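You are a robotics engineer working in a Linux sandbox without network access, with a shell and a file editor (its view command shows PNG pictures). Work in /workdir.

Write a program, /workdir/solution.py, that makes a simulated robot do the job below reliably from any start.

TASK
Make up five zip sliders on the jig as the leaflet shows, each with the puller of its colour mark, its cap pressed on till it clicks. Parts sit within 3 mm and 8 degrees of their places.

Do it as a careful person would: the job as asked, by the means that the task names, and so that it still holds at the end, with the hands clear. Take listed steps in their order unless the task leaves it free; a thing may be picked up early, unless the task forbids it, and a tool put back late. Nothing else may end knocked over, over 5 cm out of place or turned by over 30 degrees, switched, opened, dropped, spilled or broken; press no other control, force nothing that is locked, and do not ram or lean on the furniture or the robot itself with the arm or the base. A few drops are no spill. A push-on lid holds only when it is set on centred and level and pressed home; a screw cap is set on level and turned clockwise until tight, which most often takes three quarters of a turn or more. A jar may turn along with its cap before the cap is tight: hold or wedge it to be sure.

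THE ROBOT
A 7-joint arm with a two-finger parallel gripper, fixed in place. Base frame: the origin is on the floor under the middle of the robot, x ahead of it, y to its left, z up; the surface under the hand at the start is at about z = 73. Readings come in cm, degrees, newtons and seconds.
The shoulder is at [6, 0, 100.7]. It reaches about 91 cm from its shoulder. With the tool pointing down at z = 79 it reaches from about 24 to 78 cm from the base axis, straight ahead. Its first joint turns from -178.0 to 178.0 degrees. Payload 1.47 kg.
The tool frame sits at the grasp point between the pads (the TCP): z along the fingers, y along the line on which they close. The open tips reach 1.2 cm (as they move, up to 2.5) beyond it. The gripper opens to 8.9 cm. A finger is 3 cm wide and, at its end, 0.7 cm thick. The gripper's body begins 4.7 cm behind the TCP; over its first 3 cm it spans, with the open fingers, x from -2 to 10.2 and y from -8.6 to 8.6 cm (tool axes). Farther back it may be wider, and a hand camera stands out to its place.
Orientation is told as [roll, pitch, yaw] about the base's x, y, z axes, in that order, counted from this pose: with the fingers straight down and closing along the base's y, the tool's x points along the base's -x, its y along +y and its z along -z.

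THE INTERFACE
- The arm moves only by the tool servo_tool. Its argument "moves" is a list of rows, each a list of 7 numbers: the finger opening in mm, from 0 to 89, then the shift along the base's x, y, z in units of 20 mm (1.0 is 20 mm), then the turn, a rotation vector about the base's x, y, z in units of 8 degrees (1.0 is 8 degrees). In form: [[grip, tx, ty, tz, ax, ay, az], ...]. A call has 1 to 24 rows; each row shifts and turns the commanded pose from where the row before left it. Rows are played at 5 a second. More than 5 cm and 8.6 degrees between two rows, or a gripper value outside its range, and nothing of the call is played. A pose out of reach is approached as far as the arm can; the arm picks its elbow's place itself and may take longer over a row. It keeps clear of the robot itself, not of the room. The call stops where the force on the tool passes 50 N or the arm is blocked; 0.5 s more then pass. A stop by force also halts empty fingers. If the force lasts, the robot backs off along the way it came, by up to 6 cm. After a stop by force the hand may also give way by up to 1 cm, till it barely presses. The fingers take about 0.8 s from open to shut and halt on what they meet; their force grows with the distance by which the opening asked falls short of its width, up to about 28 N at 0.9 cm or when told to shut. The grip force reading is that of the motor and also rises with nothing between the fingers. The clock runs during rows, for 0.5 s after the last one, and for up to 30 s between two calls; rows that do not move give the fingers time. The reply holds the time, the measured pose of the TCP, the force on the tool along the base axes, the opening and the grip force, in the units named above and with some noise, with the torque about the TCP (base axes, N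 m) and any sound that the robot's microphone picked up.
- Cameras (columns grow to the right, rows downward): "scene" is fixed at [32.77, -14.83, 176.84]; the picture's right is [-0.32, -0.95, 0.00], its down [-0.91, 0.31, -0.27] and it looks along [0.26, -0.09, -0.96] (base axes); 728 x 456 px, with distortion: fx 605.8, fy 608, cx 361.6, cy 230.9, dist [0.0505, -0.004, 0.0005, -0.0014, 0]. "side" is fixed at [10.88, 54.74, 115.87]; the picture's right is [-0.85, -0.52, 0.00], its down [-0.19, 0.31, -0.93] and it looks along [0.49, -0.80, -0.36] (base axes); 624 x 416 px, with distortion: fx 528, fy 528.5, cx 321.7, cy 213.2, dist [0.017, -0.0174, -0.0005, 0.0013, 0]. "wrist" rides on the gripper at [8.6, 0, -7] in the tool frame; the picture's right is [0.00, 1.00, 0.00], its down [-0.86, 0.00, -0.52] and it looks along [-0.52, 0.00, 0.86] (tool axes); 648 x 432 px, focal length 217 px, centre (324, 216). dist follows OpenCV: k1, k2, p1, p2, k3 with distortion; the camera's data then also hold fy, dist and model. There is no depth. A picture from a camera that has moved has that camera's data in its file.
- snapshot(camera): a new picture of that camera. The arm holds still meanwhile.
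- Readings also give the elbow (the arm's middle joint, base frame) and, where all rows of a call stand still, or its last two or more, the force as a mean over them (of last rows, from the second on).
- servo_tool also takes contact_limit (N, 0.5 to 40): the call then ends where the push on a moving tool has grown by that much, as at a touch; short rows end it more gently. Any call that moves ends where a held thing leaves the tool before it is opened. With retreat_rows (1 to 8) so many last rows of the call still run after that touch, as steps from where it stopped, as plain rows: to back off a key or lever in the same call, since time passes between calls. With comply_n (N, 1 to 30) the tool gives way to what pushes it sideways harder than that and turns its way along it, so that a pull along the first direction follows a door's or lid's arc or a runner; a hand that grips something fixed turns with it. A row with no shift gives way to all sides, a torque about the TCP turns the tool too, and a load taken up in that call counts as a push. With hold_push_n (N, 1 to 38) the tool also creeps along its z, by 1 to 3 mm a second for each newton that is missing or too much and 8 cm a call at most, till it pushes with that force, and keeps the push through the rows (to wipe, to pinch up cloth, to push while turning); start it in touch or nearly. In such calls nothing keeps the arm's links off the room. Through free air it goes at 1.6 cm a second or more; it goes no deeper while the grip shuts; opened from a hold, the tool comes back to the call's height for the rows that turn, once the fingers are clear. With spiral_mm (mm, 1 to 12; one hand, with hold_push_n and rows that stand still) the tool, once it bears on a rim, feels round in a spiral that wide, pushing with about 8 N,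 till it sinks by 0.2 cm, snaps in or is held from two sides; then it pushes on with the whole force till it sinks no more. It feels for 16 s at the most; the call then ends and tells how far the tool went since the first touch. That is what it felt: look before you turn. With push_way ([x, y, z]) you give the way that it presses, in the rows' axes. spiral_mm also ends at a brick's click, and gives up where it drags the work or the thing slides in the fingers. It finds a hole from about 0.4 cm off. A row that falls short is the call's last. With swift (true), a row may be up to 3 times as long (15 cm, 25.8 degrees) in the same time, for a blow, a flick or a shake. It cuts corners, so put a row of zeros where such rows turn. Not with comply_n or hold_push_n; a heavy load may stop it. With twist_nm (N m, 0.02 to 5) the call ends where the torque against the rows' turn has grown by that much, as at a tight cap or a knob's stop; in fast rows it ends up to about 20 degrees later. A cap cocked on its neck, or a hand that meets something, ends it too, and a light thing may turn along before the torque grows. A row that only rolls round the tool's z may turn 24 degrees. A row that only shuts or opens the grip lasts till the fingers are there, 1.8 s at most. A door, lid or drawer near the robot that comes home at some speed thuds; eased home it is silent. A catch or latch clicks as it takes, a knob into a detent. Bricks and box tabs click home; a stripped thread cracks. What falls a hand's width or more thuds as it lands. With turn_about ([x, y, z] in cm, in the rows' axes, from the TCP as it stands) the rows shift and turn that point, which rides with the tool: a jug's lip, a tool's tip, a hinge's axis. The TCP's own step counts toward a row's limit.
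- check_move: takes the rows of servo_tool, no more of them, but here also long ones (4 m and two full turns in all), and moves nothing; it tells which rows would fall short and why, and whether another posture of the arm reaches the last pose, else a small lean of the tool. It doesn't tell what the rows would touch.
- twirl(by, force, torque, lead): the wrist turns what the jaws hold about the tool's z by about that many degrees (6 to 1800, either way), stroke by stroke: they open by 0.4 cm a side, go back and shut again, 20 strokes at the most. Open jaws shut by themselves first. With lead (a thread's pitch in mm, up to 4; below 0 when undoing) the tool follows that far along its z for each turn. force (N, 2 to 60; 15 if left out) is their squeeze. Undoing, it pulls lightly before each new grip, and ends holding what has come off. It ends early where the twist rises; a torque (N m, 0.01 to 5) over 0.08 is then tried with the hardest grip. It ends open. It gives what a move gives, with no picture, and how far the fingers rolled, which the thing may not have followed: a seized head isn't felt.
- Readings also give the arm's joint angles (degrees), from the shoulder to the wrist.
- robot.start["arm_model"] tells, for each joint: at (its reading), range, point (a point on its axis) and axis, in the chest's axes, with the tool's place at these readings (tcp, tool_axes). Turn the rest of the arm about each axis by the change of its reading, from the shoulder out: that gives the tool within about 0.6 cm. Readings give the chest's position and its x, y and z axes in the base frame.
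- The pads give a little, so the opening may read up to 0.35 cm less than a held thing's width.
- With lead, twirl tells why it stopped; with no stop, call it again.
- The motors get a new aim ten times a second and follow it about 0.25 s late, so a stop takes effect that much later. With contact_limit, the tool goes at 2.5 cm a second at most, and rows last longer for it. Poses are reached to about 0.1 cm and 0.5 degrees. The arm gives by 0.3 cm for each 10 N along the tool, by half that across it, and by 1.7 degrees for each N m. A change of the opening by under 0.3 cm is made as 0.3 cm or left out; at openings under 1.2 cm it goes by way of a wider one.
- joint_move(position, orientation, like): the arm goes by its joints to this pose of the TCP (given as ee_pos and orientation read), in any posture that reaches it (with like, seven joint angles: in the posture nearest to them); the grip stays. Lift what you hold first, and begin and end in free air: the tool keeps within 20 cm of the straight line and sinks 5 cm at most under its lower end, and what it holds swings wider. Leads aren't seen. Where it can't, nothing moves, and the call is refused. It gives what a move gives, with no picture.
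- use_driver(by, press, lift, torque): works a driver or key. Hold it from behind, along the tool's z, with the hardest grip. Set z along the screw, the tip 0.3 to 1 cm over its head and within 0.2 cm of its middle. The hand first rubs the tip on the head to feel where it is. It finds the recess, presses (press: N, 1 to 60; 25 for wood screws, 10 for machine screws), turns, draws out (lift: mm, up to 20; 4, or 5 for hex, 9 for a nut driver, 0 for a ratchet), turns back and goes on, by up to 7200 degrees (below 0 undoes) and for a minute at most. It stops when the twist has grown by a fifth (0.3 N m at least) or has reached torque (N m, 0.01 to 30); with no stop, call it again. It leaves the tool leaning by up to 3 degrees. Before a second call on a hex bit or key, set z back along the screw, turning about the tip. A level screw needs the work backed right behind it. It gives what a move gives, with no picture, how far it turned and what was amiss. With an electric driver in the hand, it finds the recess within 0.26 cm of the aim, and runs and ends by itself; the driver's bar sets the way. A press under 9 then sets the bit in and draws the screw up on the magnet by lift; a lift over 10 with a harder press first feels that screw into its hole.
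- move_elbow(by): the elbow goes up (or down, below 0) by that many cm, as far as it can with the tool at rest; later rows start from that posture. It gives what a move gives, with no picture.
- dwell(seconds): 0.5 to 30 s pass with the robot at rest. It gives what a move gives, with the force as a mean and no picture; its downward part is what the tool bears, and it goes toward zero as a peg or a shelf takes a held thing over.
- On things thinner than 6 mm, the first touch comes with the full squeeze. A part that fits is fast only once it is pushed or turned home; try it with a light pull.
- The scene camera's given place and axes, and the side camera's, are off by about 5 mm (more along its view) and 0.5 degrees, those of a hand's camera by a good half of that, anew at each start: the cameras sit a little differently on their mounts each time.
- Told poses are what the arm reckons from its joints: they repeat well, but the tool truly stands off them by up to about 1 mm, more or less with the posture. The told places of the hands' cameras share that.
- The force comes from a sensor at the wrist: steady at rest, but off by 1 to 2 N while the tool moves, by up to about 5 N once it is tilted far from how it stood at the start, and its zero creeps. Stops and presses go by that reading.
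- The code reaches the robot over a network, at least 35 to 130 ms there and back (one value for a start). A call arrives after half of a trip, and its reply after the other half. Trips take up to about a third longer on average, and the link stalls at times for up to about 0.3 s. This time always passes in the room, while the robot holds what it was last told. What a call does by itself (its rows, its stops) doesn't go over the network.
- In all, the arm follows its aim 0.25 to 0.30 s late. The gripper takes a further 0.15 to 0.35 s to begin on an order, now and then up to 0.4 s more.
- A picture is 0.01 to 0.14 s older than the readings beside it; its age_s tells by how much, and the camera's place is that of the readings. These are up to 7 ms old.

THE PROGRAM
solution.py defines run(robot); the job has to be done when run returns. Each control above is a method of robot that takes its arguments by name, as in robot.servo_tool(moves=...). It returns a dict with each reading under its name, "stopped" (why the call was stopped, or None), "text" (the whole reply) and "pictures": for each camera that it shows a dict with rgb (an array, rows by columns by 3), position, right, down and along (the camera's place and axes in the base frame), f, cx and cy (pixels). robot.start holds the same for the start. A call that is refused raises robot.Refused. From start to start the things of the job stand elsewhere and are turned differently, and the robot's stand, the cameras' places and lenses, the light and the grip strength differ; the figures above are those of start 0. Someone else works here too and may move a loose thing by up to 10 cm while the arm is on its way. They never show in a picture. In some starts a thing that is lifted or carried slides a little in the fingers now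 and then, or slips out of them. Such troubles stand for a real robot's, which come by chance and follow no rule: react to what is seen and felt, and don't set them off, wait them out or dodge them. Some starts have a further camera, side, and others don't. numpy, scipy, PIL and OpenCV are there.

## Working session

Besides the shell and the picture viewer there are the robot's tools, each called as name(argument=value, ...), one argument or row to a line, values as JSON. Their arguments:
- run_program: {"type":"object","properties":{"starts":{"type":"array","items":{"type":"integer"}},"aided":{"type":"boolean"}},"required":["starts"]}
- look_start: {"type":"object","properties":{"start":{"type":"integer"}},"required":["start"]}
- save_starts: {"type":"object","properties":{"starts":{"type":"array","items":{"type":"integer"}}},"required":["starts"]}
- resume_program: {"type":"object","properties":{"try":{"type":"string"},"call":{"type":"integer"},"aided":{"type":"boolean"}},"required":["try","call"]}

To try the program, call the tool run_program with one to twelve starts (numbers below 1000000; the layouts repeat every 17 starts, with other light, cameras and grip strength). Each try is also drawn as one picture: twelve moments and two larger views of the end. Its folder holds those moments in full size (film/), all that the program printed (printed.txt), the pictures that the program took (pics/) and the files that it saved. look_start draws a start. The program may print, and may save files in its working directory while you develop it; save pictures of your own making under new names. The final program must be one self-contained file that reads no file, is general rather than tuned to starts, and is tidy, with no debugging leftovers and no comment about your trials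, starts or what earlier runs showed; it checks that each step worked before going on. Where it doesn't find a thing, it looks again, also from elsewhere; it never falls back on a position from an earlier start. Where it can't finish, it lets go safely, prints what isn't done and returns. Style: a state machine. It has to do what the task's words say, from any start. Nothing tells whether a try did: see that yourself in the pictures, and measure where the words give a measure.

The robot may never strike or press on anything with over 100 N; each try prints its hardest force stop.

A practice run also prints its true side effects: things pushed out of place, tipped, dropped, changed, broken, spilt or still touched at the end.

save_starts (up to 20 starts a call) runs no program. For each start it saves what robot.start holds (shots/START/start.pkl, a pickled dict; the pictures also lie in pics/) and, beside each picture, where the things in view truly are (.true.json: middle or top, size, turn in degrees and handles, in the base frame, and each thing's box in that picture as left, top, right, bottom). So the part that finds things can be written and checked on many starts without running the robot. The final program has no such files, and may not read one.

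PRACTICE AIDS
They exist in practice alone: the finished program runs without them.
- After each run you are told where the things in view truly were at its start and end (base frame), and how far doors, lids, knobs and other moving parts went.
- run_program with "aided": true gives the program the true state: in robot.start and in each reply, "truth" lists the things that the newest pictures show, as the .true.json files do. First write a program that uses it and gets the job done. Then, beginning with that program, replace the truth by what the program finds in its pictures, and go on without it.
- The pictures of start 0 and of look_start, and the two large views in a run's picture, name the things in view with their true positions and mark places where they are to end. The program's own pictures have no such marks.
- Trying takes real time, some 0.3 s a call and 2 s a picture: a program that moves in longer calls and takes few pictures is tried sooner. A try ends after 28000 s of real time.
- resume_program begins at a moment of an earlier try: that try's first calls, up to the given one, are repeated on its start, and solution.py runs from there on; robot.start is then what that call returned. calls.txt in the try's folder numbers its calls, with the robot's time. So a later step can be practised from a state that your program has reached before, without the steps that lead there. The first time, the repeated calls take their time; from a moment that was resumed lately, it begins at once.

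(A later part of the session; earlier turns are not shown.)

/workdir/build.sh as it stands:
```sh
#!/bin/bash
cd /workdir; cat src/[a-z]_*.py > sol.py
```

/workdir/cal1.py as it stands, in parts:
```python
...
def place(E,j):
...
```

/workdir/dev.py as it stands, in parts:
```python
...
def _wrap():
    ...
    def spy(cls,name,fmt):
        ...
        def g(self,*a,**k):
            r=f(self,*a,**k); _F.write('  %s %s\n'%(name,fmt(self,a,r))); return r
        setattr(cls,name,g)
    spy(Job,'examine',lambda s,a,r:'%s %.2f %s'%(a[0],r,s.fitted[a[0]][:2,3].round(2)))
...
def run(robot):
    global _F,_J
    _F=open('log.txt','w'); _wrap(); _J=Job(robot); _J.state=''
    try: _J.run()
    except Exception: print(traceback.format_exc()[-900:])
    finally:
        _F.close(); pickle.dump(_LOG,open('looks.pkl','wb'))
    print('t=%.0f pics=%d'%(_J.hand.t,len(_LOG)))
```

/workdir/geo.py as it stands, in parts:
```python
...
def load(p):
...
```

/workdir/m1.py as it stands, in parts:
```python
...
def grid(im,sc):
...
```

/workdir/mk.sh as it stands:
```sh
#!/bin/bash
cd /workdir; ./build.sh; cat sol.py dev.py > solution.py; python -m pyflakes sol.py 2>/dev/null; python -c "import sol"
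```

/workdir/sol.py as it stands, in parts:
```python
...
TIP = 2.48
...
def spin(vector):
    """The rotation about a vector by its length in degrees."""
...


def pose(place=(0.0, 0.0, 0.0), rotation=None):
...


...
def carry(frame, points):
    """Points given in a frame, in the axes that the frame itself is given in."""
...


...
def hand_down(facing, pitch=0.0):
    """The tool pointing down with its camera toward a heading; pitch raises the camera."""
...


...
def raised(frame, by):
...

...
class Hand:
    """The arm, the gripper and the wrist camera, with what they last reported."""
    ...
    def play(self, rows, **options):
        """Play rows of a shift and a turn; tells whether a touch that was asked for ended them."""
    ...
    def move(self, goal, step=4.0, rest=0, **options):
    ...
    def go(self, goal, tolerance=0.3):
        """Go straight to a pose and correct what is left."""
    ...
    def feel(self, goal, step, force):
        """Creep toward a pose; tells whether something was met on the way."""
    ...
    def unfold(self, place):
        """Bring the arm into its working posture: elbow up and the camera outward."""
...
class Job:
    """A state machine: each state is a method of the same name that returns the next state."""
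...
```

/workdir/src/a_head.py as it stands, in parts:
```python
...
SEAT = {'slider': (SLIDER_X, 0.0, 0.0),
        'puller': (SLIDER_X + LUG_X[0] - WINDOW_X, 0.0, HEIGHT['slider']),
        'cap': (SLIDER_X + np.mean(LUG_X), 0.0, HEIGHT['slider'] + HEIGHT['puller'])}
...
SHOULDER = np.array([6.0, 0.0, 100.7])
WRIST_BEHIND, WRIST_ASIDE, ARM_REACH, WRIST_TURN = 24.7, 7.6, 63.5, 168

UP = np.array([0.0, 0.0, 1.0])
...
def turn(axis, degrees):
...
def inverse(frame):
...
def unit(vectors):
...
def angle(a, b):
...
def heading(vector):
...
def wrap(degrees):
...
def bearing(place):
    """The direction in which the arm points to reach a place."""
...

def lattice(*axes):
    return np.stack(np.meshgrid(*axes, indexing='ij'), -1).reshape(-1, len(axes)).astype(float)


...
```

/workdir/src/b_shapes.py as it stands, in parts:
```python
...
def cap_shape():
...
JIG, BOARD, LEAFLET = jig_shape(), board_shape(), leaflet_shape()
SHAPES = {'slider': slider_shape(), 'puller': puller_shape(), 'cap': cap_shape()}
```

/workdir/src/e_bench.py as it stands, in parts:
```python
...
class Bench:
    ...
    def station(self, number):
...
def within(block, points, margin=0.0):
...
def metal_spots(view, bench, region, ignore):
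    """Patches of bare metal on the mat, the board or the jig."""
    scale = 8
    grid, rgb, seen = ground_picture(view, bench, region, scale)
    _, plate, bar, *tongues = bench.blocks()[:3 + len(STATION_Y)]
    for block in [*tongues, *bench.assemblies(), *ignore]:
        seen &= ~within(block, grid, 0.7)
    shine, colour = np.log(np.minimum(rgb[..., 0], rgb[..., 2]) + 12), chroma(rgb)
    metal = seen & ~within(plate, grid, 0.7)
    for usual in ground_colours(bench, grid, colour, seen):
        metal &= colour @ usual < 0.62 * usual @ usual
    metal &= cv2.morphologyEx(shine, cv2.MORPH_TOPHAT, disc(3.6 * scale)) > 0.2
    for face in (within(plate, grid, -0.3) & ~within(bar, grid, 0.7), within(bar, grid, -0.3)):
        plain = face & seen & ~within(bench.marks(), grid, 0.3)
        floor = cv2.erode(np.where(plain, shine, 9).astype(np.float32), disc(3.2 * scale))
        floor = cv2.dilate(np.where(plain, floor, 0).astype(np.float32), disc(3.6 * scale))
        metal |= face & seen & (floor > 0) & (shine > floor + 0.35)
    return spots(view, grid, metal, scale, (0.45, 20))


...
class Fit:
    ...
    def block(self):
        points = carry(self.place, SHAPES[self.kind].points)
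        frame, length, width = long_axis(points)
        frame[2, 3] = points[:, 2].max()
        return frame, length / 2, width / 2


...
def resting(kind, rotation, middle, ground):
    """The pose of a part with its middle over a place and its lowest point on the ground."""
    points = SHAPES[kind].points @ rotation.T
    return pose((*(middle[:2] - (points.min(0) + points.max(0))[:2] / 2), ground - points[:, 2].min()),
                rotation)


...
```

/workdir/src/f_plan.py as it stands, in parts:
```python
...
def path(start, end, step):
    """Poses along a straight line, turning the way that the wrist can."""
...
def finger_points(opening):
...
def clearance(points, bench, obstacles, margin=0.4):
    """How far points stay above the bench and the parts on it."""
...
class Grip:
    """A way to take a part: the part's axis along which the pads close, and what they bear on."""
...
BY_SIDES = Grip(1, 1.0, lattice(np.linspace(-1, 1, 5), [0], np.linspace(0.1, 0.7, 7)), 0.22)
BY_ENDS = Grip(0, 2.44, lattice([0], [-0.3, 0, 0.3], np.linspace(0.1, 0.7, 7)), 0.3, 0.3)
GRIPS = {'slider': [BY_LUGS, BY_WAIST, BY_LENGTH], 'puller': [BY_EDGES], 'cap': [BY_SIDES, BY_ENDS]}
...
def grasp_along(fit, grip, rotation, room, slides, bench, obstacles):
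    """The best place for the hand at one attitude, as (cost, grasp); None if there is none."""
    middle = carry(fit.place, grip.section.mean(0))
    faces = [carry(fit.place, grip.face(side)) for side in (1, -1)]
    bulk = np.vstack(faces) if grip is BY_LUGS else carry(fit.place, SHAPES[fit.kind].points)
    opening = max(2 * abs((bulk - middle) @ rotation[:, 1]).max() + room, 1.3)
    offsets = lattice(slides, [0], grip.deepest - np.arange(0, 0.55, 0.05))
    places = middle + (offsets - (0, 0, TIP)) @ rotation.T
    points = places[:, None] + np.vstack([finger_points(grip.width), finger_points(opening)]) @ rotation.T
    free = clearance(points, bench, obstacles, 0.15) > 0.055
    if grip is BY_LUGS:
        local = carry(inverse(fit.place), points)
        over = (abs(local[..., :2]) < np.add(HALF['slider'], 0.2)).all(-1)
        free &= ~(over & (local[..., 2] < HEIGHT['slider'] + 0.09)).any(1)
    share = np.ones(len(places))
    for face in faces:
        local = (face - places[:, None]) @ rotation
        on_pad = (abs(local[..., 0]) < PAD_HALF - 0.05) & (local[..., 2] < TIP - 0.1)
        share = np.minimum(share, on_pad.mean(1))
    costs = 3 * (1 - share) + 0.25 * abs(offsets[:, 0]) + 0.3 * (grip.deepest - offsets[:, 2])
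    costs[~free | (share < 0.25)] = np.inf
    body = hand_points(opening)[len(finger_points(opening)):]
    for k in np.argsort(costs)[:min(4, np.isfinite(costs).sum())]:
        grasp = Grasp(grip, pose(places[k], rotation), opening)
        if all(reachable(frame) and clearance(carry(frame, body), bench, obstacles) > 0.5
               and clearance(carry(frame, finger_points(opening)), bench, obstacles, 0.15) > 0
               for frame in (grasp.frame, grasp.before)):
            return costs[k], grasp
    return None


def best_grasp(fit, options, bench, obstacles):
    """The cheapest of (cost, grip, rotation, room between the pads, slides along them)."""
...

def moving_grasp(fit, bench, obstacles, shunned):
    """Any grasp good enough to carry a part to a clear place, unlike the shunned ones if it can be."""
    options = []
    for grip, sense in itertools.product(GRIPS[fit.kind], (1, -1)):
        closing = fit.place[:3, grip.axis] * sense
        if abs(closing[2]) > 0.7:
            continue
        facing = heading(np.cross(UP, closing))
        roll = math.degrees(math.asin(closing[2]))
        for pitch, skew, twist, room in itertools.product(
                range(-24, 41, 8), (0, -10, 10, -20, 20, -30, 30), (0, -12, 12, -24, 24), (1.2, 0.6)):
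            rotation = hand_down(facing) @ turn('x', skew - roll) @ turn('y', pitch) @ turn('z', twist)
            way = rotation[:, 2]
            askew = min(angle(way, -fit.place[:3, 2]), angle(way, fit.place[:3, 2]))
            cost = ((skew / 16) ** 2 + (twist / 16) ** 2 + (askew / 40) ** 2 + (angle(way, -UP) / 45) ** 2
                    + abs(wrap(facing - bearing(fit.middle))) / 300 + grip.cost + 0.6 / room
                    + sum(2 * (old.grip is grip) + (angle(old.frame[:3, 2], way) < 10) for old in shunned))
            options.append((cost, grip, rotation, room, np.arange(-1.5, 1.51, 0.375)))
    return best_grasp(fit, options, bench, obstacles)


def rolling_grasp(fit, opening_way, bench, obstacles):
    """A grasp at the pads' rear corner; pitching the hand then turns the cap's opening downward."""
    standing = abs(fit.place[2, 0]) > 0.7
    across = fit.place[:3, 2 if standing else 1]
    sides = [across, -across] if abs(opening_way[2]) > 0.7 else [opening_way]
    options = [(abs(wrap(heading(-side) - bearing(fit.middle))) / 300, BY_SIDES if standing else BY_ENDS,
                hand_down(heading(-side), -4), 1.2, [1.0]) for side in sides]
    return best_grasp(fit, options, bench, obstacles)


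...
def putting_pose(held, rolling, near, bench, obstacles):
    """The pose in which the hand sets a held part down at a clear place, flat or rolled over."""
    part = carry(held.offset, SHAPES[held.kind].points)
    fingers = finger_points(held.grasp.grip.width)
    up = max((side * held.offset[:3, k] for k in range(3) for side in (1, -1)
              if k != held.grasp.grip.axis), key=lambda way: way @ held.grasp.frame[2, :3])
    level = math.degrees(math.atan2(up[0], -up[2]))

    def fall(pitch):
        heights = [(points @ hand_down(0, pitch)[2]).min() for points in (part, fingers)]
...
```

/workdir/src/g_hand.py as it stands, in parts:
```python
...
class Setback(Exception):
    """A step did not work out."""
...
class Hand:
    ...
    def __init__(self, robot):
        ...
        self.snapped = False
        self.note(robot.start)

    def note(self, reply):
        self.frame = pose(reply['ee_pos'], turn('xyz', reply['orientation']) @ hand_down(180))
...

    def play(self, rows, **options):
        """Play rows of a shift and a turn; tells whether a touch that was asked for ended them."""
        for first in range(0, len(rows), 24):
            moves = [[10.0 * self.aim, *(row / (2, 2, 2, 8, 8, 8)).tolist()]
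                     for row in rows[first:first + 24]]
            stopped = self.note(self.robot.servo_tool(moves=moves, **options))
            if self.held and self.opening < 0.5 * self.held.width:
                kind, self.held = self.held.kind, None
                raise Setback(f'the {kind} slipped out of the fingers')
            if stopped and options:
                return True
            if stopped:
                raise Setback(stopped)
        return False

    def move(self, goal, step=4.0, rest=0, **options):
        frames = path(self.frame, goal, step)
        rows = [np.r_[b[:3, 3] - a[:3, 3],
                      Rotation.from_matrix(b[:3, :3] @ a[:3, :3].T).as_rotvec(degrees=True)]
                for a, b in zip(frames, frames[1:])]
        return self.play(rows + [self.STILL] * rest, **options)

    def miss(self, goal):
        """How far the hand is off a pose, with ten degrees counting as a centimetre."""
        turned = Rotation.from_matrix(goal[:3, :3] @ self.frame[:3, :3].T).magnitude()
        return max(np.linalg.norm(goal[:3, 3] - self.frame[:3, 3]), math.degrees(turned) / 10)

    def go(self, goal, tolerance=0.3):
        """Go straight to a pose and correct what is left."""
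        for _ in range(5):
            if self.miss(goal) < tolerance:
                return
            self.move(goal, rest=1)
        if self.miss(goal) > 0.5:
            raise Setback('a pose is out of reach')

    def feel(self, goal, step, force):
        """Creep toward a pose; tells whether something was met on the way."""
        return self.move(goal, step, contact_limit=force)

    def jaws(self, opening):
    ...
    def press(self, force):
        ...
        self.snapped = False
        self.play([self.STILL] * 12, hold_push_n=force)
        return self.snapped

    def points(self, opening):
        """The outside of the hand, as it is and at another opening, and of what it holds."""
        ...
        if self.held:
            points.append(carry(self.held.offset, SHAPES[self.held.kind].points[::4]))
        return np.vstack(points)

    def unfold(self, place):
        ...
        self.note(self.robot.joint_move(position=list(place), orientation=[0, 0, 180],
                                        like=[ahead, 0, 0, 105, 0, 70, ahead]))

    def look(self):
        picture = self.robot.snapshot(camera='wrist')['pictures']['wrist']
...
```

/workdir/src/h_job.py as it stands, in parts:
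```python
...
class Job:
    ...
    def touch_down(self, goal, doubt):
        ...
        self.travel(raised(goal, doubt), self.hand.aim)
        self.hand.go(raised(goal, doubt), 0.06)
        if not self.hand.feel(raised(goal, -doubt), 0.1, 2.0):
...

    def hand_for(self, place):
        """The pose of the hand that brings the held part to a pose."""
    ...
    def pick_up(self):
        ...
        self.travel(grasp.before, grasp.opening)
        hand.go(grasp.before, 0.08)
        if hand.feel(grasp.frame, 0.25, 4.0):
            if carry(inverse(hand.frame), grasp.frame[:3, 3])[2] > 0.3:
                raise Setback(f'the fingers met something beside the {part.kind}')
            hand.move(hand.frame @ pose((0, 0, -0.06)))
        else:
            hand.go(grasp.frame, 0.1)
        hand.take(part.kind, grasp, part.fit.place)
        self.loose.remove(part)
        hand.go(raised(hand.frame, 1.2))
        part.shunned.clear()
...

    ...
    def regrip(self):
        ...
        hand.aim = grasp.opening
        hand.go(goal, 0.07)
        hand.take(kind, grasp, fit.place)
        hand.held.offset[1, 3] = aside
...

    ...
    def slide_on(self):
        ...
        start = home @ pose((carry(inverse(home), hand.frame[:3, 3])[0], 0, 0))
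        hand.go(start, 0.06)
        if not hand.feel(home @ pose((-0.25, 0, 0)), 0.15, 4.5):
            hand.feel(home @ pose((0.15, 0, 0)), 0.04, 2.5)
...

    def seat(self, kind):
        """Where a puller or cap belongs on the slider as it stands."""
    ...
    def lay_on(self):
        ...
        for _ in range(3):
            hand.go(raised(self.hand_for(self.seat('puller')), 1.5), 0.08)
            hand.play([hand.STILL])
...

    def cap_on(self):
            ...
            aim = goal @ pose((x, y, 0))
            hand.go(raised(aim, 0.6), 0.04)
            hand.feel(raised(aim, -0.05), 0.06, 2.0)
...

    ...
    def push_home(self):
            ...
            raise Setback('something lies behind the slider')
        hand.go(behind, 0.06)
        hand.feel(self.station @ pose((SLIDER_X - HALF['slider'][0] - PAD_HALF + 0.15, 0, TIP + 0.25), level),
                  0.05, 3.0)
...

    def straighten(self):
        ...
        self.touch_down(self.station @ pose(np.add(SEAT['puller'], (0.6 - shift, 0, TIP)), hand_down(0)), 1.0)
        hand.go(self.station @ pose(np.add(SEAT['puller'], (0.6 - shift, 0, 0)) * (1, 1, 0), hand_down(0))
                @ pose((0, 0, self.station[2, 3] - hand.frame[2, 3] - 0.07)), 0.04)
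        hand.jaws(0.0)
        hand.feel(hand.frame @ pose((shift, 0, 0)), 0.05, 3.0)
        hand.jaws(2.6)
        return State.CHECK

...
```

```bash
cd /workdir; f=runs/009_start0/log.txt; grep STOCK $f | head -1 | cut -c200-1400;  grep STOCK runs/009_start5/log.txt | head -1 | cut -c200-1400; grep -v "^   " $f | grep -v "^CHOOSE" | sed 's/np.float64//g' | awk '(NR>32 && NR<78) || (NR>108 && NR<125)' | grep -v "track_jig\|take\|examine\|^CHECK\|^SLIDE\|^REGRIP\|^PICK"| cut -c1-170
```

```text
5.0], 4, 7.9), ('slider', [49.3, -26.5, 74.8], 6, 8.5), ('cap', [49.9, -6.7, 74.8], 2, 2.8), ('cap', [57.2, 0.2, 74.8], 4, 2.7), ('slider', [64.6, 3.4, 74.8], 4, 7.1), ('cap', [74.1, -21.6, 73.9], 3, 2.6), ('cap', [47.8, 15.6, 74.0], 4, 1.8), ('slider', [57.7, 12.2, 74.8], 3, 8.2), ('cap', [61.7, -7.5, 74.8], 1, 1.2), ('cap', [61.7, -37.2, 74.8], 1, 0.9), ('cap', [69.4, 0.3, 74.8], 2, 2.7), ('cap', [72.4, -8.2, 74.5], 2, 3.5), ('slider', [69.8, 15.0, 74.2], 1, 9.9)]
75.0], 4, 8.1), ('slider', [49.1, -6.6, 74.8], 6, 8.3), ('cap', [49.3, 14.2, 74.8], 4, 2.6), ('slider', [49.9, -20.3, 74.8], 4, 5.7), ('cap', [68.7, -15.8, 74.8], 2, 2.5), ('cap', [74.4, -13.5, 73.9], 2, 2.4), ('slider', [50.3, 24.9, 74.3], 2, 6.2), ('cap', [50.2, 23.8, 74.8], 2, 2.3), ('cap', [55.7, 22.4, 74.8], 3, 2.5), ('cap', [61.7, 2.3, 74.8], 1, 1.2), ('cap', [61.8, -27.3, 74.8], 1, 0.8), ('slider', [60.4, 23.6, 74.7], 2, 9.5), ('cap', [66.5, 24.9, 74.2], 1, 3.1), ('slider', [70.7, 21.3, 74.8], 1, 7.8)]
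  SIT 1 {'slider': (-0.08, -0.02, 0.1)}
LOCATE t=130 n=1 part=('slider', [57.64, 12.49, 74.75], 0)
  identify (True, 'slider', [57.67, 12.16, 74.41], ((0.89), (9.2)))
  identify (True, 'slider', [57.67, 12.19, 74.41], ((0.82), (7.2)))
  PLAN slider flat True tilt 0 match 0.82 -> REGRIP roll False width 0.5 open 1.7 facing -150 lean 0 at [57.64 12.17 77.49]
  touch_down 0.17
  SIT 2 {'slider': (-0.08, -0.01, 0.2)}
LOCATE t=172 n=2 part=('slider', [69.77, 15.04, 74.23], 0)
  identify (True, 'slider', [69.7, 14.72, 74.41], ((0.91), (9.3)))
  identify (True, 'slider', [69.67, 14.79, 74.41], ((0.74), (5.8)))
  PLAN slider flat True tilt 0 match 0.74 -> REGRIP roll False width 0.5 open 1.7 facing 152 lean 0 at [69.63 14.8  77.49]
  SETBACK the slider slipped out of the fingers
RECOVER t=192 n=3 part=('slider', [69.67, 14.79, 74.41], 1)
LOCATE t=194 n=3 part=('slider', [64.74, 0.0, 74.81], 1)
LOCATE t=198 n=3 part=('cap', [57.3, 0.08, 74.81], 0)
  identify (True, 'cap', [57.27, 0.09, 74.36], ((0.88), (4.6)))
LOCATE t=199 n=3 part=('cap', [49.9, -6.76, 74.81], 0)
  identify (True, 'cap', [49.9, -6.81, 74.36], ((0.95), (5.4)))
LOCATE t=200 n=3 part=('cap', [47.8, 15.64, 74.04], 0)
  identify (True, 'slider', [47.95, 15.39, 74.28], ((0.89), (7.3)))
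  identify (True, 'slider', [47.95, 15.39, 74.27], ((0.88), (6.4)))
  PLAN slider flat False tilt 27 match 0.88 -> SET_DOWN roll False width 0.5 open 1.7 facing 58 lean 27 at [47.99 16.84 77.05]
SET_DOWN t=217 n=3 part=('slider', [47.95, 15.39, 74.27], 1)
  touch_down -0.03
LOCATE t=227 n=3 part=('slider', [49.0, 20.21, 73.91], 1)
  SIT 4 {'slider': (-0.1, 0.05, -0.1)}
LOCATE t=314 n=4 part=('puller', [52.94, -42.84, 74.94], 0)
  identify (True, 'puller', [52.7, -42.9, 74.81], ((0.88), (11.0)))
  identify (True, 'puller', [52.72, -42.89, 74.83], ((0.83), (8.6)))
  identify (False, 'cap', [50.01, -43.0, 74.81], None)
  PLAN puller flat False tilt 2 match 0.83 -> SET_DOWN roll False width 1.6 open 2.8 facing 0 lean 1 at [ 52.72 -42.83  77.22]
  SETBACK the fingers did not shut on the puller
RECOVER t=329 n=3 part=('puller', [52.72, -42.89, 74.83], 1)
LOCATE t=332 n=3 part=('puller', [52.72, -42.89, 74.83], 1)
  identify (True, 'puller', [52.74, -43.65, 74.85], ((0.92), (9.8)))
  identify (True, 'puller', [52.75, -43.66, 74.76], ((0.74), (6.4)))
  identify (True, 'puller', [52.69, -48.8, 74.65], ((0.54), (2.2)))
  PLAN puller flat False tilt 3 match 0.74 -> SET_DOWN roll False width 1.6 open 2.8 facing -1 lean 16 at [ 53.39 -43.62  77.01]
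```

```bash
cd /workdir; f=runs/009_start0/log.txt; grep -B9 -m1 "did not shut" $f | cut -c1-170; grep -B7 -A3 -m1 "slipped out" $f | cut -c1-250;  grep -A22 -m1 "^REGRIP" $f | cut -c1-130; grep -c "slipped" runs/009_start*/log.txt
```

```text
  identify (False, 'cap', [50.01, -43.0, 74.81], None)
  PLAN puller flat False tilt 2 match 0.83 -> SET_DOWN roll False width 1.6 open 2.8 facing 0 lean 1 at [ 52.72 -42.83  77.22]
PICK_UP t=319 n=3 part=('puller', [52.72, -42.89, 74.83], 1)
   t 322.0 p [52.83, -42.69, 79.45] o [1.4, 0.0, 179.9] F [-0.2, 0.1, 0.1] op 2.83 0.1  
   t 323.0 p [52.65, -42.84, 79.44] o [1.4, 0.0, -179.6] F [-0.3, 0.0, 0.4] op 2.83 0.0  
   t 324.1 p [52.7, -42.74, 79.43] o [1.8, -0.2, 179.9] F [-0.2, 0.1, 0.3] op 2.83 0.1  
   t 326.5 p [52.73, -42.85, 77.12] o [1.5, 0.4, 179.9] F [-0.3, 0.1, 0.5] op 2.83 0.0  
   t 327.5 p [52.73, -42.82, 77.24] o [1.3, -0.1, -179.6] F [-0.1, 0.0, 0.3] op 2.83 0.1  
   t 329.1 p [52.79, -42.84, 77.39] o [1.4, 0.0, -179.6] F [0.5, 0.2, 3.1] op 0.00 21.8  
  SETBACK the fingers did not shut on the puller
   t 185.8 p [69.66, 14.79, 77.52] o [-0.1, 0.1, -27.9] F [-0.2, -0.1, 0.2] op 1.63 0.1  
   t 187.5 p [69.65, 14.79, 77.51] o [-0.1, 0.1, -27.9] F [-0.1, -0.1, 0.1] op 0.47 26.3  
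  take slider offset [-0.03 -0.    3.6 ]
   t 188.5 p [69.58, 14.77, 78.68] o [-0.1, 0.1, -27.9] F [-0.1, -0.1, -0.1] op 0.47 26.5  
REGRIP t=188 n=3 part=('slider', [69.67, 14.79, 74.41], 1)
   t 189.6 p [69.6, 14.84, 81.17] o [-0.1, 0.1, -27.9] F [0.1, -0.1, 0.0] op 0.47 26.6  
   t 191.7 p [64.75, -0.02, 81.16] o [0.0, 0.0, -80.6] F [-0.2, -0.4, 0.3] op 0.00 22.3  stopped in row 7: the held thing left the tool; the commanded pose is now the measured one
  SETBACK the slider slipped out of the fingers
RECOVER t=192 n=3 part=('slider', [69.67, 14.79, 74.41], 1)
   t 193.1 p [64.74, -0.0, 81.16] o [0.0, 0.0, -80.6] F [-0.1, -0.1, 0.2] op 1.01 0.0  
   t 194.1 p [64.74, -0.05, 83.34] o [0.0, 0.0, -80.6] F [-0.1, 0.0, 0.2] op 1.01 0.0  
REGRIP t=63 n=0 part=('slider', [49.6, -27.1, 74.41], 1)
   t 64.1 p [49.56, -27.07, 79.47] o [0.0, 0.0, 10.6] F [0.0, 0.0, -0.2] op 0.47 26.8  
   t 69.2 p [55.49, -11.16, 79.47] o [0.2, 0.0, -179.9] F [0.1, -0.1, 0.0] op 0.47 26.7  
   t 70.2 p [55.36, -11.08, 79.34] o [-0.3, 0.2, -179.9] F [0.0, -0.1, -0.1] op 0.47 26.8  
   t 71.2 p [55.43, -11.11, 79.31] o [0.2, 0.0, -179.9] F [0.0, -0.1, -0.2] op 0.47 27.0  
   t 74.2 p [55.41, -11.13, 78.27] o [0.2, 0.0, -179.9] F [0.1, 0.0, 0.4] op 0.47 26.0  stopped in row 12: the force on the tool c
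  touch_down -0.03
   t 75.8 p [55.41, -11.13, 78.27] o [0.2, 0.0, -179.9] F [-0.2, 0.0, 0.2] op 4.41 0.1  
   LOOK 18
  track_jig (True, [59.33, -22.44, 74.71], -0.18, np.float64(0.65))
   t 77.8 p [55.41, -11.13, 78.26] o [0.2, 0.0, -179.9] F [-0.1, 0.0, 0.3] op 0.47 26.7  
  take slider offset [-0.04  0.    3.55]
SLIDE_ON t=78 n=0 part=('slider', [49.6, -27.1, 74.41], 1)
   t 78.8 p [55.44, -11.26, 78.3] o [-0.3, 0.2, 179.6] F [-0.2, 0.0, 0.6] op 0.47 26.7  
   t 79.8 p [55.46, -11.17, 78.27] o [0.1, -0.3, -179.9] F [0.3, 0.0, 2.4] op 0.47 26.0  
   t 80.9 p [55.37, -11.16, 78.27] o [0.1, -0.1, 179.6] F [-0.1, 0.2, 3.4] op 0.47 26.5  
   t 81.9 p [55.39, -11.26, 78.26] o [0.0, -0.1, 179.6] F [-0.7, 1.0, 3.9] op 0.47 26.3  
   t 87.4 p [58.93, -11.2, 78.29] o [0.1, -0.2, -179.9] F [-1.4, 0.1, 3.8] op 0.47 25.9  
   t 88.8 p [59.04, -11.22, 78.28] o [0.1, -0.1, -180.0] F [-0.9, -0.3, 3.6] op 0.47 26.2  stopped in row 4: the force on the tool
   t 90.2 p [59.04, -11.23, 78.16] o [0.1, -0.1, -180.0] F [-0.1, -0.1, 0.1] op 1.81 0.0  
CHECK t=90 n=0 part=('slider', [49.6, -27.1, 74.41], 1)
   t 91.3 p [59.05, -11.27, 79.96] o [0.1, -0.1, -180.0] F [-0.2, 0.0, 0.0] op 1.81 0.0  
   t 93.1 p [51.25, -11.15, 80.74] o [-0.3, 0.0, -179.9] F [0.0, -0.1, 0.2] op 8.87 0.2  
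runs/009_start0/log.txt:1
runs/009_start5/log.txt:1
```

```bash
cd /workdir; cat > x1.py <<'E'

def run(robot):
    rng=np.random.default_rng(0); h=Hand(robot); h.unfold((45,-5,102)); h.aim=2.0
    G=pose((59,-12,82),hand_down(0)); h.move(G); 
    h.move(raised(G,-.3),.1,contact_limit=30)
    cmd=[None]
    def err(): return np.r_[h.frame[:3,3]-G[:3,3],Rotation.from_matrix(h.frame[:3,:3]@G[:3,:3].T).as_rotvec(degrees=True)]
    h.move(G,rest=2)
    def P(tag): print(tag,' '.join('%5.2f'%v for v in err()))
    Z=np.zeros(6)
    def row(*d): return np.r_[d,0,0,0]
    for k in range(4):
        d=rng.normal(size=3)*2; d[2]=abs(d[2]); h.play([row(*d)]); h.play([row(*-d),Z]); P('arrive ')
        h.play([Z]); P(' still ')
        h.play([Z]*6); P(' still6')
        h.play([row(0,0,.01),row(0,0,-.01)]); P(' tiny  ')
        h.play([row(0,0,.3),row(0,0,-.3),Z]); P(' updown')
        e=err(); h.play([row(*-e[:3]*.5),Z]); P(' half  ')
        e2=err(); h.play([row(*-e2[:3]*.5),Z]); P(' half  ')
        e3=err(); h.play([row(*-e3[:3]*.5),Z]); P(' half  ')
        h.play([row(0,0,-.06)]*10,contact_limit=2); P(' down  ')
        h.play([row(*((e+e2+e3)[:3]*.5+(0,0,.6))),Z])
    # leaflet
    h.aim=1.3
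    h.go(pose((66,-2,88),hand_down(160))); h.go(pose((74,-2,82),spin((0,-15,0))@hand_down(160)))
    t=h.feel(pose((81,-2,80),spin((0,-15,0))@hand_down(160)),.2,2.5); print('leaflet',t,carry(h.frame,(0,0,TIP)).round(2))
    h.go(pose((72,-2,84),spin((0,-15,0))@hand_down(160)))
E
cat sol.py x1.py > solution.py; python -c "
import pickle;B=pickle.load(open('bench.pkl','rb'));print(B['007_start8'][3][:3,3])"
```

```text
[ 76.40065155 -11.20994522  73.67      ]
```

run_program(
  starts=[8],
  aided=true,
)

```text
start 8: the program ran to its end; ended at 73 s after 52 calls; force stops 0; side effects: none; picture: runs/010_start8/film.png
truly, at the start (base frame, cm): zip slider middle [46.1, -0.7, 74.4], turned -28.0 degrees; red enamel puller middle [52.7, -38.9, 74.8], turned -87.0 degrees; zip slider middle [48.0, -6.0, 74.8], turned -53.0 degrees; yellow enamel puller middle [63.7, -33.5, 74.8], turned -91.0 degrees; zip slider middle [57.6, 15.2, 74.8], turned 56.0 degrees; green enamel puller middle [52.7, -44.9, 74.8], turned -88.0 degrees; zip slider middle [65.0, 23.7, 74.8], turned -110.0 degrees; blue enamel puller middle [52.7, -33.0, 74.8], turned -90.0 degrees; zip slider middle [72.0, 21.3, 74.8], turned -75.0 degrees; orange enamel puller middle [63.7, -40.4, 74.8], turned -88.0 degrees; slider cap middle [75.1, -20.0, 73.4], turned 156.0 degrees; slider cap middle [47.1, 17.1, 74.3], turned 91.0 degrees; slider cap middle [73.6, 12.2, 74.0], turned 93.0 degrees; slider cap middle [69.7, -9.6, 74.3], turned -134.0 degrees; slider cap middle [56.9, 9.0, 74.3], turned -78.0 degrees; slider jig middle [59.3, -12.5, 74.8], turned -90.0 degrees
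truly, at the end (base frame, cm): zip slider middle [46.1, -0.7, 74.4], turned -28.0 degrees; red enamel puller middle [52.7, -38.9, 74.8], turned -87.0 degrees; zip slider middle [48.0, -6.0, 74.8], turned -53.0 degrees; yellow enamel puller middle [63.7, -33.5, 74.8], turned -91.0 degrees; zip slider middle [57.6, 15.2, 74.8], turned 56.0 degrees; green enamel puller middle [52.7, -44.9, 74.8], turned -88.0 degrees; zip slider middle [65.0, 23.7, 74.8], turned -110.0 degrees; blue enamel puller middle [52.7, -33.0, 74.8], turned -90.0 degrees; zip slider middle [72.0, 21.3, 74.8], turned -75.0 degrees; orange enamel puller middle [63.7, -40.4, 74.8], turned -88.0 degrees; slider cap middle [75.1, -20.0, 73.4], turned 156.0 degrees; slider cap middle [47.1, 17.1, 74.3], turned 91.0 degrees; slider cap middle [73.6, 12.2, 74.0], turned 93.0 degrees; slider cap middle [69.7, -9.6, 74.3], turned -134.0 degrees; slider cap middle [56.9, 9.0, 74.3], turned -78.0 degrees; leaflet middle [86.1, -11.3, 86.3], turned -90.0 degrees
arrive  -0.04  0.00  0.05  0.30  0.10 -0.00
 still  -0.04 -0.01  0.07  0.30  0.10 -0.00
 still6 -0.04  0.00  0.07  0.30  0.10 -0.00
 tiny   -0.04  0.00  0.06  0.30  0.10 -0.00
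 updown  0.00 -0.01  0.04  0.30  0.10 -0.00
 half    0.00 -0.01  0.05  0.30  0.10 -0.00
 half    0.00 -0.01  0.04  0.30  0.10 -0.00
 half    0.00 -0.01  0.04  0.30  0.10 -0.00
 down    0.01 -0.01 -0.65  0.30  0.10 -0.00
arrive   0.05  0.00  0.06  0.30  0.10 -0.00
 still   0.04  0.01  0.04  0.30  0.10 -0.00
 still6  0.04  0.01  0.04  0.30  0.10 -0.00
 tiny    0.04  0.01  0.04  0.30  0.10 -0.00
 updown  0.02  0.01  0.06  0.30  0.10 -0.00
 half    0.02  0.02 -0.03  0.30  0.10 -0.00
 half    0.03  0.01 -0.01  0.30  0.10 -0.00
 half   -0.07 -0.03  0.09  0.30  0.10 -0.00
 down   -0.02 -0.02 -0.62  0.30  0.10 -0.00
arrive  -0.04  0.02  0.08  0.30  0.10 -0.00
 still  -0.01  0.07  0.07  0.30  0.10 -0.00
 still6  0.02  0.06  0.07  0.30  0.10 -0.00
 tiny    0.02  0.06  0.07  0.30  0.10 -0.00
 updown  0.04 -0.01  0.07  0.30  0.10 -0.00
 half    0.02 -0.01  0.00  0.30  0.10 -0.00
 half    0.03 -0.01  0.02  0.30  0.10 -0.00
 half   -0.05 -0.06  0.00  0.30  0.10 -0.00
 down   -0.07  0.04 -0.52  0.30  0.10 -0.00
arrive   0.03  0.01  0.00  0.30  0.10 -0.00
 still   0.01 -0.02  0.02  0.30  0.10 -0.00
 still6  0.01 -0.03  0.01  0.30  0.10 -0.00
 tiny    0.01 -0.02  0.01  0.30  0.10 -0.00
 updown  0.02 -0.03  0.03  0.30  0.10 -0.00
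 half    0.03 -0.03  0.05  0.30  0.10 -0.00
 half    0.03 -0.03  0.04  0.30  0.10 -0.00
 half   -0.02  0.06 -0.05  0.30  0.10 -0.00
 down   -0.04  0.09 -0.62  0.30  0.10 -0.00
leaflet True [77.91 -2.03 78.65]
```

```bash
cd /workdir; python - <<'E'
import pickle
s=pickle.load(open('shots/3/start.pkl','rb')); m=s['arm_model']
print({k:v for k,v in m.items() if k!='joints'}); 
for j in m.get('joints',[]): print(j)
print(s['text'][-400:])
E
```

```text
{'at': [-47.73, -9.83, 17.01, 120.31, 3.08, 69.12, 147.96], 'range': [[-175.0, 175.0], [-116.0, 118.0], [-175.0, 175.0], [-3.0, 181.0], [-175.0, 175.0], [-95.0, 178.0], [-175.0, 175.0]], 'point': [[6.0, 0.0, 0.0], [6.0, 0.0, 0.0], [2.63, 3.7, 28.87], [7.1, 1.08, 29.73], [36.78, -17.02, 24.76], [36.78, -17.02, 24.76], [43.23, -21.05, 15.06]], 'axis': [[0.0, 0.0, 1.0], [0.74, 0.6727, 0.0], [-0.1149, 0.1264, 0.9853], [0.5137, 0.8565, -0.05], [0.792, -0.4958, -0.3562], [0.5306, 0.8476, 0.0003], [0.0003, 0.0001, -1.0]], 'slides': [False, False, False, False, False, False, False], 'tcp': [43.23, -21.05, 0.08], 'tool_axes': [[-1.0, 0.0002, -0.0003], [0.0002, 1.0, 0.0001], [0.0003, 0.0001, -1.0]]}
t: 0.0
ee_pos: [43.23, -21.05, 100.78]
orientation: [0.0, 0.0, 0.0]
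contact_force: [0.0, 0.0, 0.0]
moment: [0.0, 0.0, 0.0]
opening: 8.88
grip_force: 0.1
joint angles: [-47.7, -9.8, 17.0, 120.3, 3.1, 69.1, 148.0]
elbow: [7.11, 1.09, 130.38]
chest position: [0.0, -0.0, 100.7]
chest axes: [[1.0, 0.0004, 0.0], [-0.0004, 1.0, 0.0], [0.0, 0.0, 1.0]]
```

```bash
cd /workdir; python - <<'E'
def sub(p,a,b,n=1):
    s=open(p).read(); assert a in s,(p,a); open(p,'w').write(s.replace(a,b) if n==0 else s.replace(a,b,n))
sub('src/a_head.py','63.5, 168','63.5, 173')
sub('src/b_shapes.py',"'cap': cap_shape()}\n","'cap': cap_shape()}\nBODIES = {kind: np.vstack([shape.points, shape.points * (1, 1, 0)]) for kind, shape in SHAPES.items()}\n")
sub('src/e_bench.py',"points = carry(self.place, SHAPES[self.kind].points)","points = carry(self.place, BODIES[self.kind])")
sub('src/e_bench.py',"points = SHAPES[kind].points @ rotation.T","points = BODIES[kind] @ rotation.T")
sub('src/f_plan.py',"carry(fit.place, SHAPES[fit.kind].points)","carry(fit.place, BODIES[fit.kind])")
sub('src/f_plan.py',"part = carry(held.offset, SHAPES[held.kind].points)","part = carry(held.offset, BODIES[held.kind])")
sub('src/g_hand.py',"SHAPES[self.held.kind].points[::4]","BODIES[self.held.kind][::5]")
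sub('src/f_plan.py',"free = clearance(points, bench, obstacles, 0.15) > 0.055","free = clearance(points, bench, obstacles, room / 8) > 0.055")
sub('src/f_plan.py',"finger_points(opening)), bench, obstacles, 0.15) > 0","finger_points(opening)), bench, obstacles, room / 8) > 0")
s=open('src/f_plan.py').read()
a=s.index("def moving_grasp"); b=s.index("def rolling_grasp")
s=s[:a]+'''def moving_grasp(fit, bench, obstacles, shunned):
    """Any grasp good enough to carry a part to a clear place, unlike the shunned ones if it can be."""

    def options(pitches, skews, twists, rooms, slides):
        for grip, sense in itertools.product(GRIPS[fit.kind], (1, -1)):
            closing = fit.place[:3, grip.axis] * sense
            if abs(closing[2]) > 0.7:
                continue
            facing = heading(np.cross(UP, closing))
            square = hand_down(facing) @ turn('x', -math.degrees(math.asin(closing[2])))
            turns = lattice(skews, pitches, twists)
            for (skew, _, twist), rotation in zip(turns, square @ turn('XYZ', turns)):
                way = rotation[:, 2]
                askew = 90 - abs(90 - angle(way, fit.place[:3, 2]))
                cost = ((skew / 16) ** 2 + (twist / 16) ** 2 + (askew / 40) ** 2 + (angle(way, -UP) / 45) ** 2
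                        + abs(wrap(facing - bearing(fit.middle))) / 300 + grip.cost
                        + sum(2 * (old.grip is grip) + (angle(old.frame[:3, 2], way) < 6) for old in shunned))
                yield from ((cost + 0.6 / room, grip, rotation, room, slides) for room in rooms)

    coarse = options(range(-24, 41, 8), range(-30, 31, 10), range(-24, 25, 12), (1.2, 0.7),
                     np.linspace(-1.5, 1.5, 9))
    fine = options(range(-24, 41, 4), (0,), range(-36, 37, 2), (0.5,), np.linspace(-1.5, 1.5, 31))
    return best_grasp(fit, coarse, bench, obstacles) or best_grasp(fit, fine, bench, obstacles)


'''+s[b:]
open('src/f_plan.py','w').write(s)
sub('src/f_plan.py',"BY_ENDS = Grip(0, 2.44, lattice([0], [-0.3, 0, 0.3], np.linspace(0.1, 0.7, 7)), 0.3, 0.3)","BY_ENDS = Grip(0, 2.44, lattice([0], [-0.3, 0, 0.3], np.linspace(0.1, 0.8, 8)), 0.35, 0.3)")
# commanded pose
s=open('src/g_hand.py').read()
a=s.index("    def play("); b=s.index("    def feel(")
s=s[:a]+'''    def play(self, rows, **options):
        """Play rows of a shift and a turn; tells whether a touch that was asked for ended them."""
        for first in range(0, len(rows), 24):
            moves = [[10.0 * self.aim, *(row / (2, 2, 2, 8, 8, 8)).tolist()]
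                     for row in rows[first:first + 24]]
            stopped = self.note(self.robot.servo_tool(moves=moves, **options))
            if self.held and self.opening < 0.5 * self.held.width:
                kind, self.held, self.commanded = self.held.kind, None, self.frame
                raise Setback(f'the {kind} slipped out of the fingers')
            if stopped and options:
                return True
            if stopped:
                self.commanded = self.frame
                raise Setback(stopped)
        return False

    def move(self, goal, step=4.0, rest=0, **options):
        start, self.commanded = self.commanded, goal
        frames = path(start, goal, step)
        rows = [np.r_[b[:3, 3] - a[:3, 3],
                      Rotation.from_matrix(b[:3, :3] @ a[:3, :3].T).as_rotvec(degrees=True)]
                for a, b in zip(frames, frames[1:])]
        touched = self.play(rows + [self.STILL] * rest, **options)
        if touched:
            way = unit(goal[:3, 3] - start[:3, 3])
            self.commanded = pose(way * (way @ (self.frame - goal)[:3, 3])) @ goal
        return touched

    def go(self, goal, tolerance=0.3):
        """Go straight to a pose and correct what is left; the arm's own scatter only by half."""
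        for attempt in range(4):
            miss = distance(self.frame, goal)
            if miss < tolerance and distance(self.commanded, goal) < 0.2:
                return
            if attempt:
                frames = path(self.commanded, self.frame, miss / 4)
                self.commanded = frames[-1 if miss > 0.25 else len(frames) // 2]
            self.move(goal, rest=1)
        if distance(self.frame, goal) > 0.5:
            raise Setback('a pose is out of reach')

'''+s[b:]
s=s.replace("""        self.note(robot.start)
""","""        self.note(robot.start)
        self.commanded = self.frame
""").replace("""        self.play([self.STILL] * 12, hold_push_n=force)
""","""        self.play([self.STILL] * 12, hold_push_n=force)
        self.commanded = raised(self.commanded, self.frame[2, 3] - self.commanded[2, 3])
""").replace("""like=[ahead, 0, 0, 105, 0, 70, ahead]))
""","""like=[ahead, 0, 0, 105, 0, 70, ahead]))
        self.commanded = self.frame
""")
open('src/g_hand.py','w').write(s)
sub('src/a_head.py',"def lattice(",'''def distance(a, b):
    """How far two poses differ, with ten degrees counting as a centimetre."""
    turned = Rotation.from_matrix(a[:3, :3] @ b[:3, :3].T).magnitude()
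    return max(np.linalg.norm(a[:3, 3] - b[:3, 3]), math.degrees(turned) / 10)


def lattice(''')
p='src/h_job.py'
sub(p,"""        if hand.feel(grasp.frame, 0.25, 4.0):
            if carry(inverse(hand.frame), grasp.frame[:3, 3])[2] > 0.3:
                raise Setback(f'the fingers met something beside the {part.kind}')
            hand.move(hand.frame @ pose((0, 0, -0.06)))
        else:
            hand.go(grasp.frame, 0.1)
""","""        # A puller is so thin that the tips have to go right down to what it lies on.
        if hand.feel(grasp.frame @ pose((0, 0, 0.14 * (part.kind == 'puller'))), 0.2, 4.0):
            if carry(inverse(hand.frame), grasp.frame[:3, 3])[2] > 0.3:
                raise Setback(f'the fingers met something beside the {part.kind}')
            hand.move(hand.commanded @ pose((0, 0, -0.02)))
""")
sub(p,"hand.go(grasp.before, 0.08)","hand.go(grasp.before, 0.1)")
sub(p,"self.hand.go(raised(goal, doubt), 0.06)","self.hand.go(raised(goal, doubt), 0.1)")
sub(p,"        hand.go(start, 0.06)\n","        hand.move(start)\n")
sub(p,"        hand.go(goal, 0.07)\n","        hand.move(goal)\n")
sub(p,"hand.go(raised(aim, 0.6), 0.04)","hand.go(raised(aim, 0.6), 0.06)")
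sub(p,"hand.go(raised(self.hand_for(self.seat('puller')), 1.5), 0.08)","hand.go(raised(self.hand_for(self.seat('puller')), 1.5))")
sub(p,"        hand.go(behind, 0.06)\n","")
sub(p,"hand.go(raised(hand.frame, 1.2))","hand.go(raised(hand.commanded, 1.2))")
sub(p,"""        hand.go(self.station @ pose(np.add(SEAT['puller'], (0.6 - shift, 0, 0)) * (1, 1, 0), hand_down(0))
                @ pose((0, 0, self.station[2, 3] - hand.frame[2, 3] - 0.07)), 0.04)
        hand.jaws(0.0)
        hand.feel(hand.frame @ pose((shift, 0, 0)), 0.05, 3.0)
""","""        hand.move(raised(hand.commanded, 0.04))
        hand.jaws(0.0)
        hand.feel(hand.commanded @ pose((shift, 0, 0)), 0.05, 3.0)
""")
# ground hidden behind the bar
sub('src/e_bench.py',"""    metal = seen & ~within(plate, grid, 0.7)
""","""    behind_bar = within(bar, grid + (view.eye - grid) * (bar[0][2, 3] - grid[..., 2:])
                        / (view.eye[2] - grid[..., 2:]), 0.4)
    metal = seen & ~within(plate, grid, 0.7) & ~behind_bar
""")
E
./mk.sh; python t12.py | cut -c1-130
```

```text
1  sli T27 BY_WAIST op 3.7 face 60 lean 16 skew 0 x -0.8 depth 0.35 put 19 cm pitch 30 tilt 12 0.4s
2  cap T46 BY_ENDS op 3.8 face 139 lean 23 skew 10 x 1.1 depth 0.25 put 9 cm pitch 25 tilt 23 0.9s
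2  cap T90 BY_ENDS op 3.3 face -26 lean 0 skew 12 x 0.8 depth 0.35 put 6 cm pitch 0 tilt 0 0.8s
3  cap T180 BY_ENDS op 3.1 face 171 lean 0 skew 22 x -0.3 depth 0.35 put 18 cm pitch 0 tilt 180 10.0s
4  cap T0 BY_SIDES op 2.2 face 37 lean 0 skew 0 x -1.1 depth 0.22 put 4 cm pitch 0 tilt 0 1.1s
6  sli T26 BY_LENGTH op 4.4 face 161 lean 4 skew 0 x 0.7 depth 0.25 put 19 cm pitch 24 tilt 0 0.3s
6  sli T27 BY_LENGTH op 4.4 face -11 lean 11 skew 0 x 0.8 depth 0.35 put 13 cm pitch 18 tilt 0 0.6s
7  cap T0 BY_SIDES op 2.7 face -169 lean 0 skew 12 x 0.4 depth 0.22 put 14 cm pitch 0 tilt 0 0.8s
7  sli T33 BY_LENGTH op 4.4 face -9 lean 24 skew 0 x -0.0 depth 0.35 put 9 cm pitch 8 tilt 0 0.4s
8  cap T180 BY_ENDS op 3.4 face -164 lean 8 skew 24 x -0.4 depth 0.00 put 30 cm pitch 8 tilt 180 1.7s
8  sli T26 BY_LENGTH op 4.4 face -22 lean 10 skew 0 x 0.4 depth 0.35 put 16 cm pitch 16 tilt 8 0.5s
9  cap T24 BY_SIDES op 3.2 face -156 lean 9 skew 25 x 1.1 depth 0.22 put 27 cm pitch 25 tilt 5 1.5s
9  sli T31 BY_LENGTH op 4.4 face 46 lean 17 skew 0 x -0.0 depth 0.35 put 7 cm pitch 10 tilt 4 0.4s
9  sli T29 BY_LENGTH op 4.4 face 14 lean 24 skew 0 x -0.7 depth 0.35 put 14 cm pitch 5 tilt 0 0.6s
10 sli T33 BY_LENGTH op 4.4 face 21 lean 25 skew 0 x -0.4 depth 0.25 put 9 cm pitch 8 tilt 0 0.8s
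11 sli T29 BY_LENGTH op 4.4 face -24 lean 10 skew 0 x -1.1 depth 0.25 put 19 cm pitch 35 tilt 0 0.3s
12 sli T0 BY_LENGTH op 4.4 face 13 lean 8 skew 0 x -0.7 depth 0.35 put 29 cm pitch 8 tilt 0 0.3s
12 sli T21 BY_LENGTH op 4.4 face 34 lean 13 skew 0 x -0.0 depth 0.35 put 22 cm pitch 9 tilt 0 0.4s
13 cap T30 BY_SIDES op 2.7 face -170 lean 1 skew 12 x -0.0 depth 0.02 put 8 cm pitch 22 tilt 8 0.4s
13 cap T36 BY_ENDS op 3.8 face 22 lean 15 skew 10 x 0.4 depth 0.35 put 6 cm pitch 10 tilt 16 1.1s
14 cap T25 BY_SIDES op 2.7 face -162 lean 8 skew 25 x 0.8 depth 0.22 put 28 cm pitch 25 tilt 7 1.4s
14 cap T0 BY_SIDES op 2.2 face -43 lean 0 skew 0 x 1.1 depth 0.22 put 7 cm pitch 0 tilt 0 1.0s
Counter({'direct': 100, 'move': 47, 'BY_LUGS': 19, 'BY_SIDES': 10, 'BY_LENGTH': 10, 'BY_ENDS': 7, 'BY_WAIST': 1, 'roll': 1}) 0.695
```

```bash
cd /workdir; ls runs/009_start0; python - <<'E'
s=open('/workdir/dev.py').read()
s=s.replace("def run(robot):\n","""import builtins
_SAID=[]
def print(*a):
    _SAID.append(' '.join(map(str,a))); _F.write('PRINT '+_SAID[-1]+'\\n')
def run(robot):
    Job.MOST_STEPS=260
""").replace("    print('t=%.0f pics=%d'%(_J.hand.t,len(_LOG)))","    builtins.print('t=%.0f pics=%d said=%d | '%(_J.hand.t,len(_LOG),len(_SAID))+' | '.join(x[:70] for x in _SAID[:-1][:6])+' || '+_SAID[-1][-700:])")
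s=s.replace("_F.write('  %s %s\\n'%(name,fmt(self,a,r)))","_F.write(('  %s %s\\n'%(name,fmt(self,a,r))).replace('np.float64',''))")
open('/workdir/dev.py','w').write(s)
E
./mk.sh
```

```text
calls.txt
film
film.png
log.txt
looks.pkl
pics
printed.txt
solution.py
```

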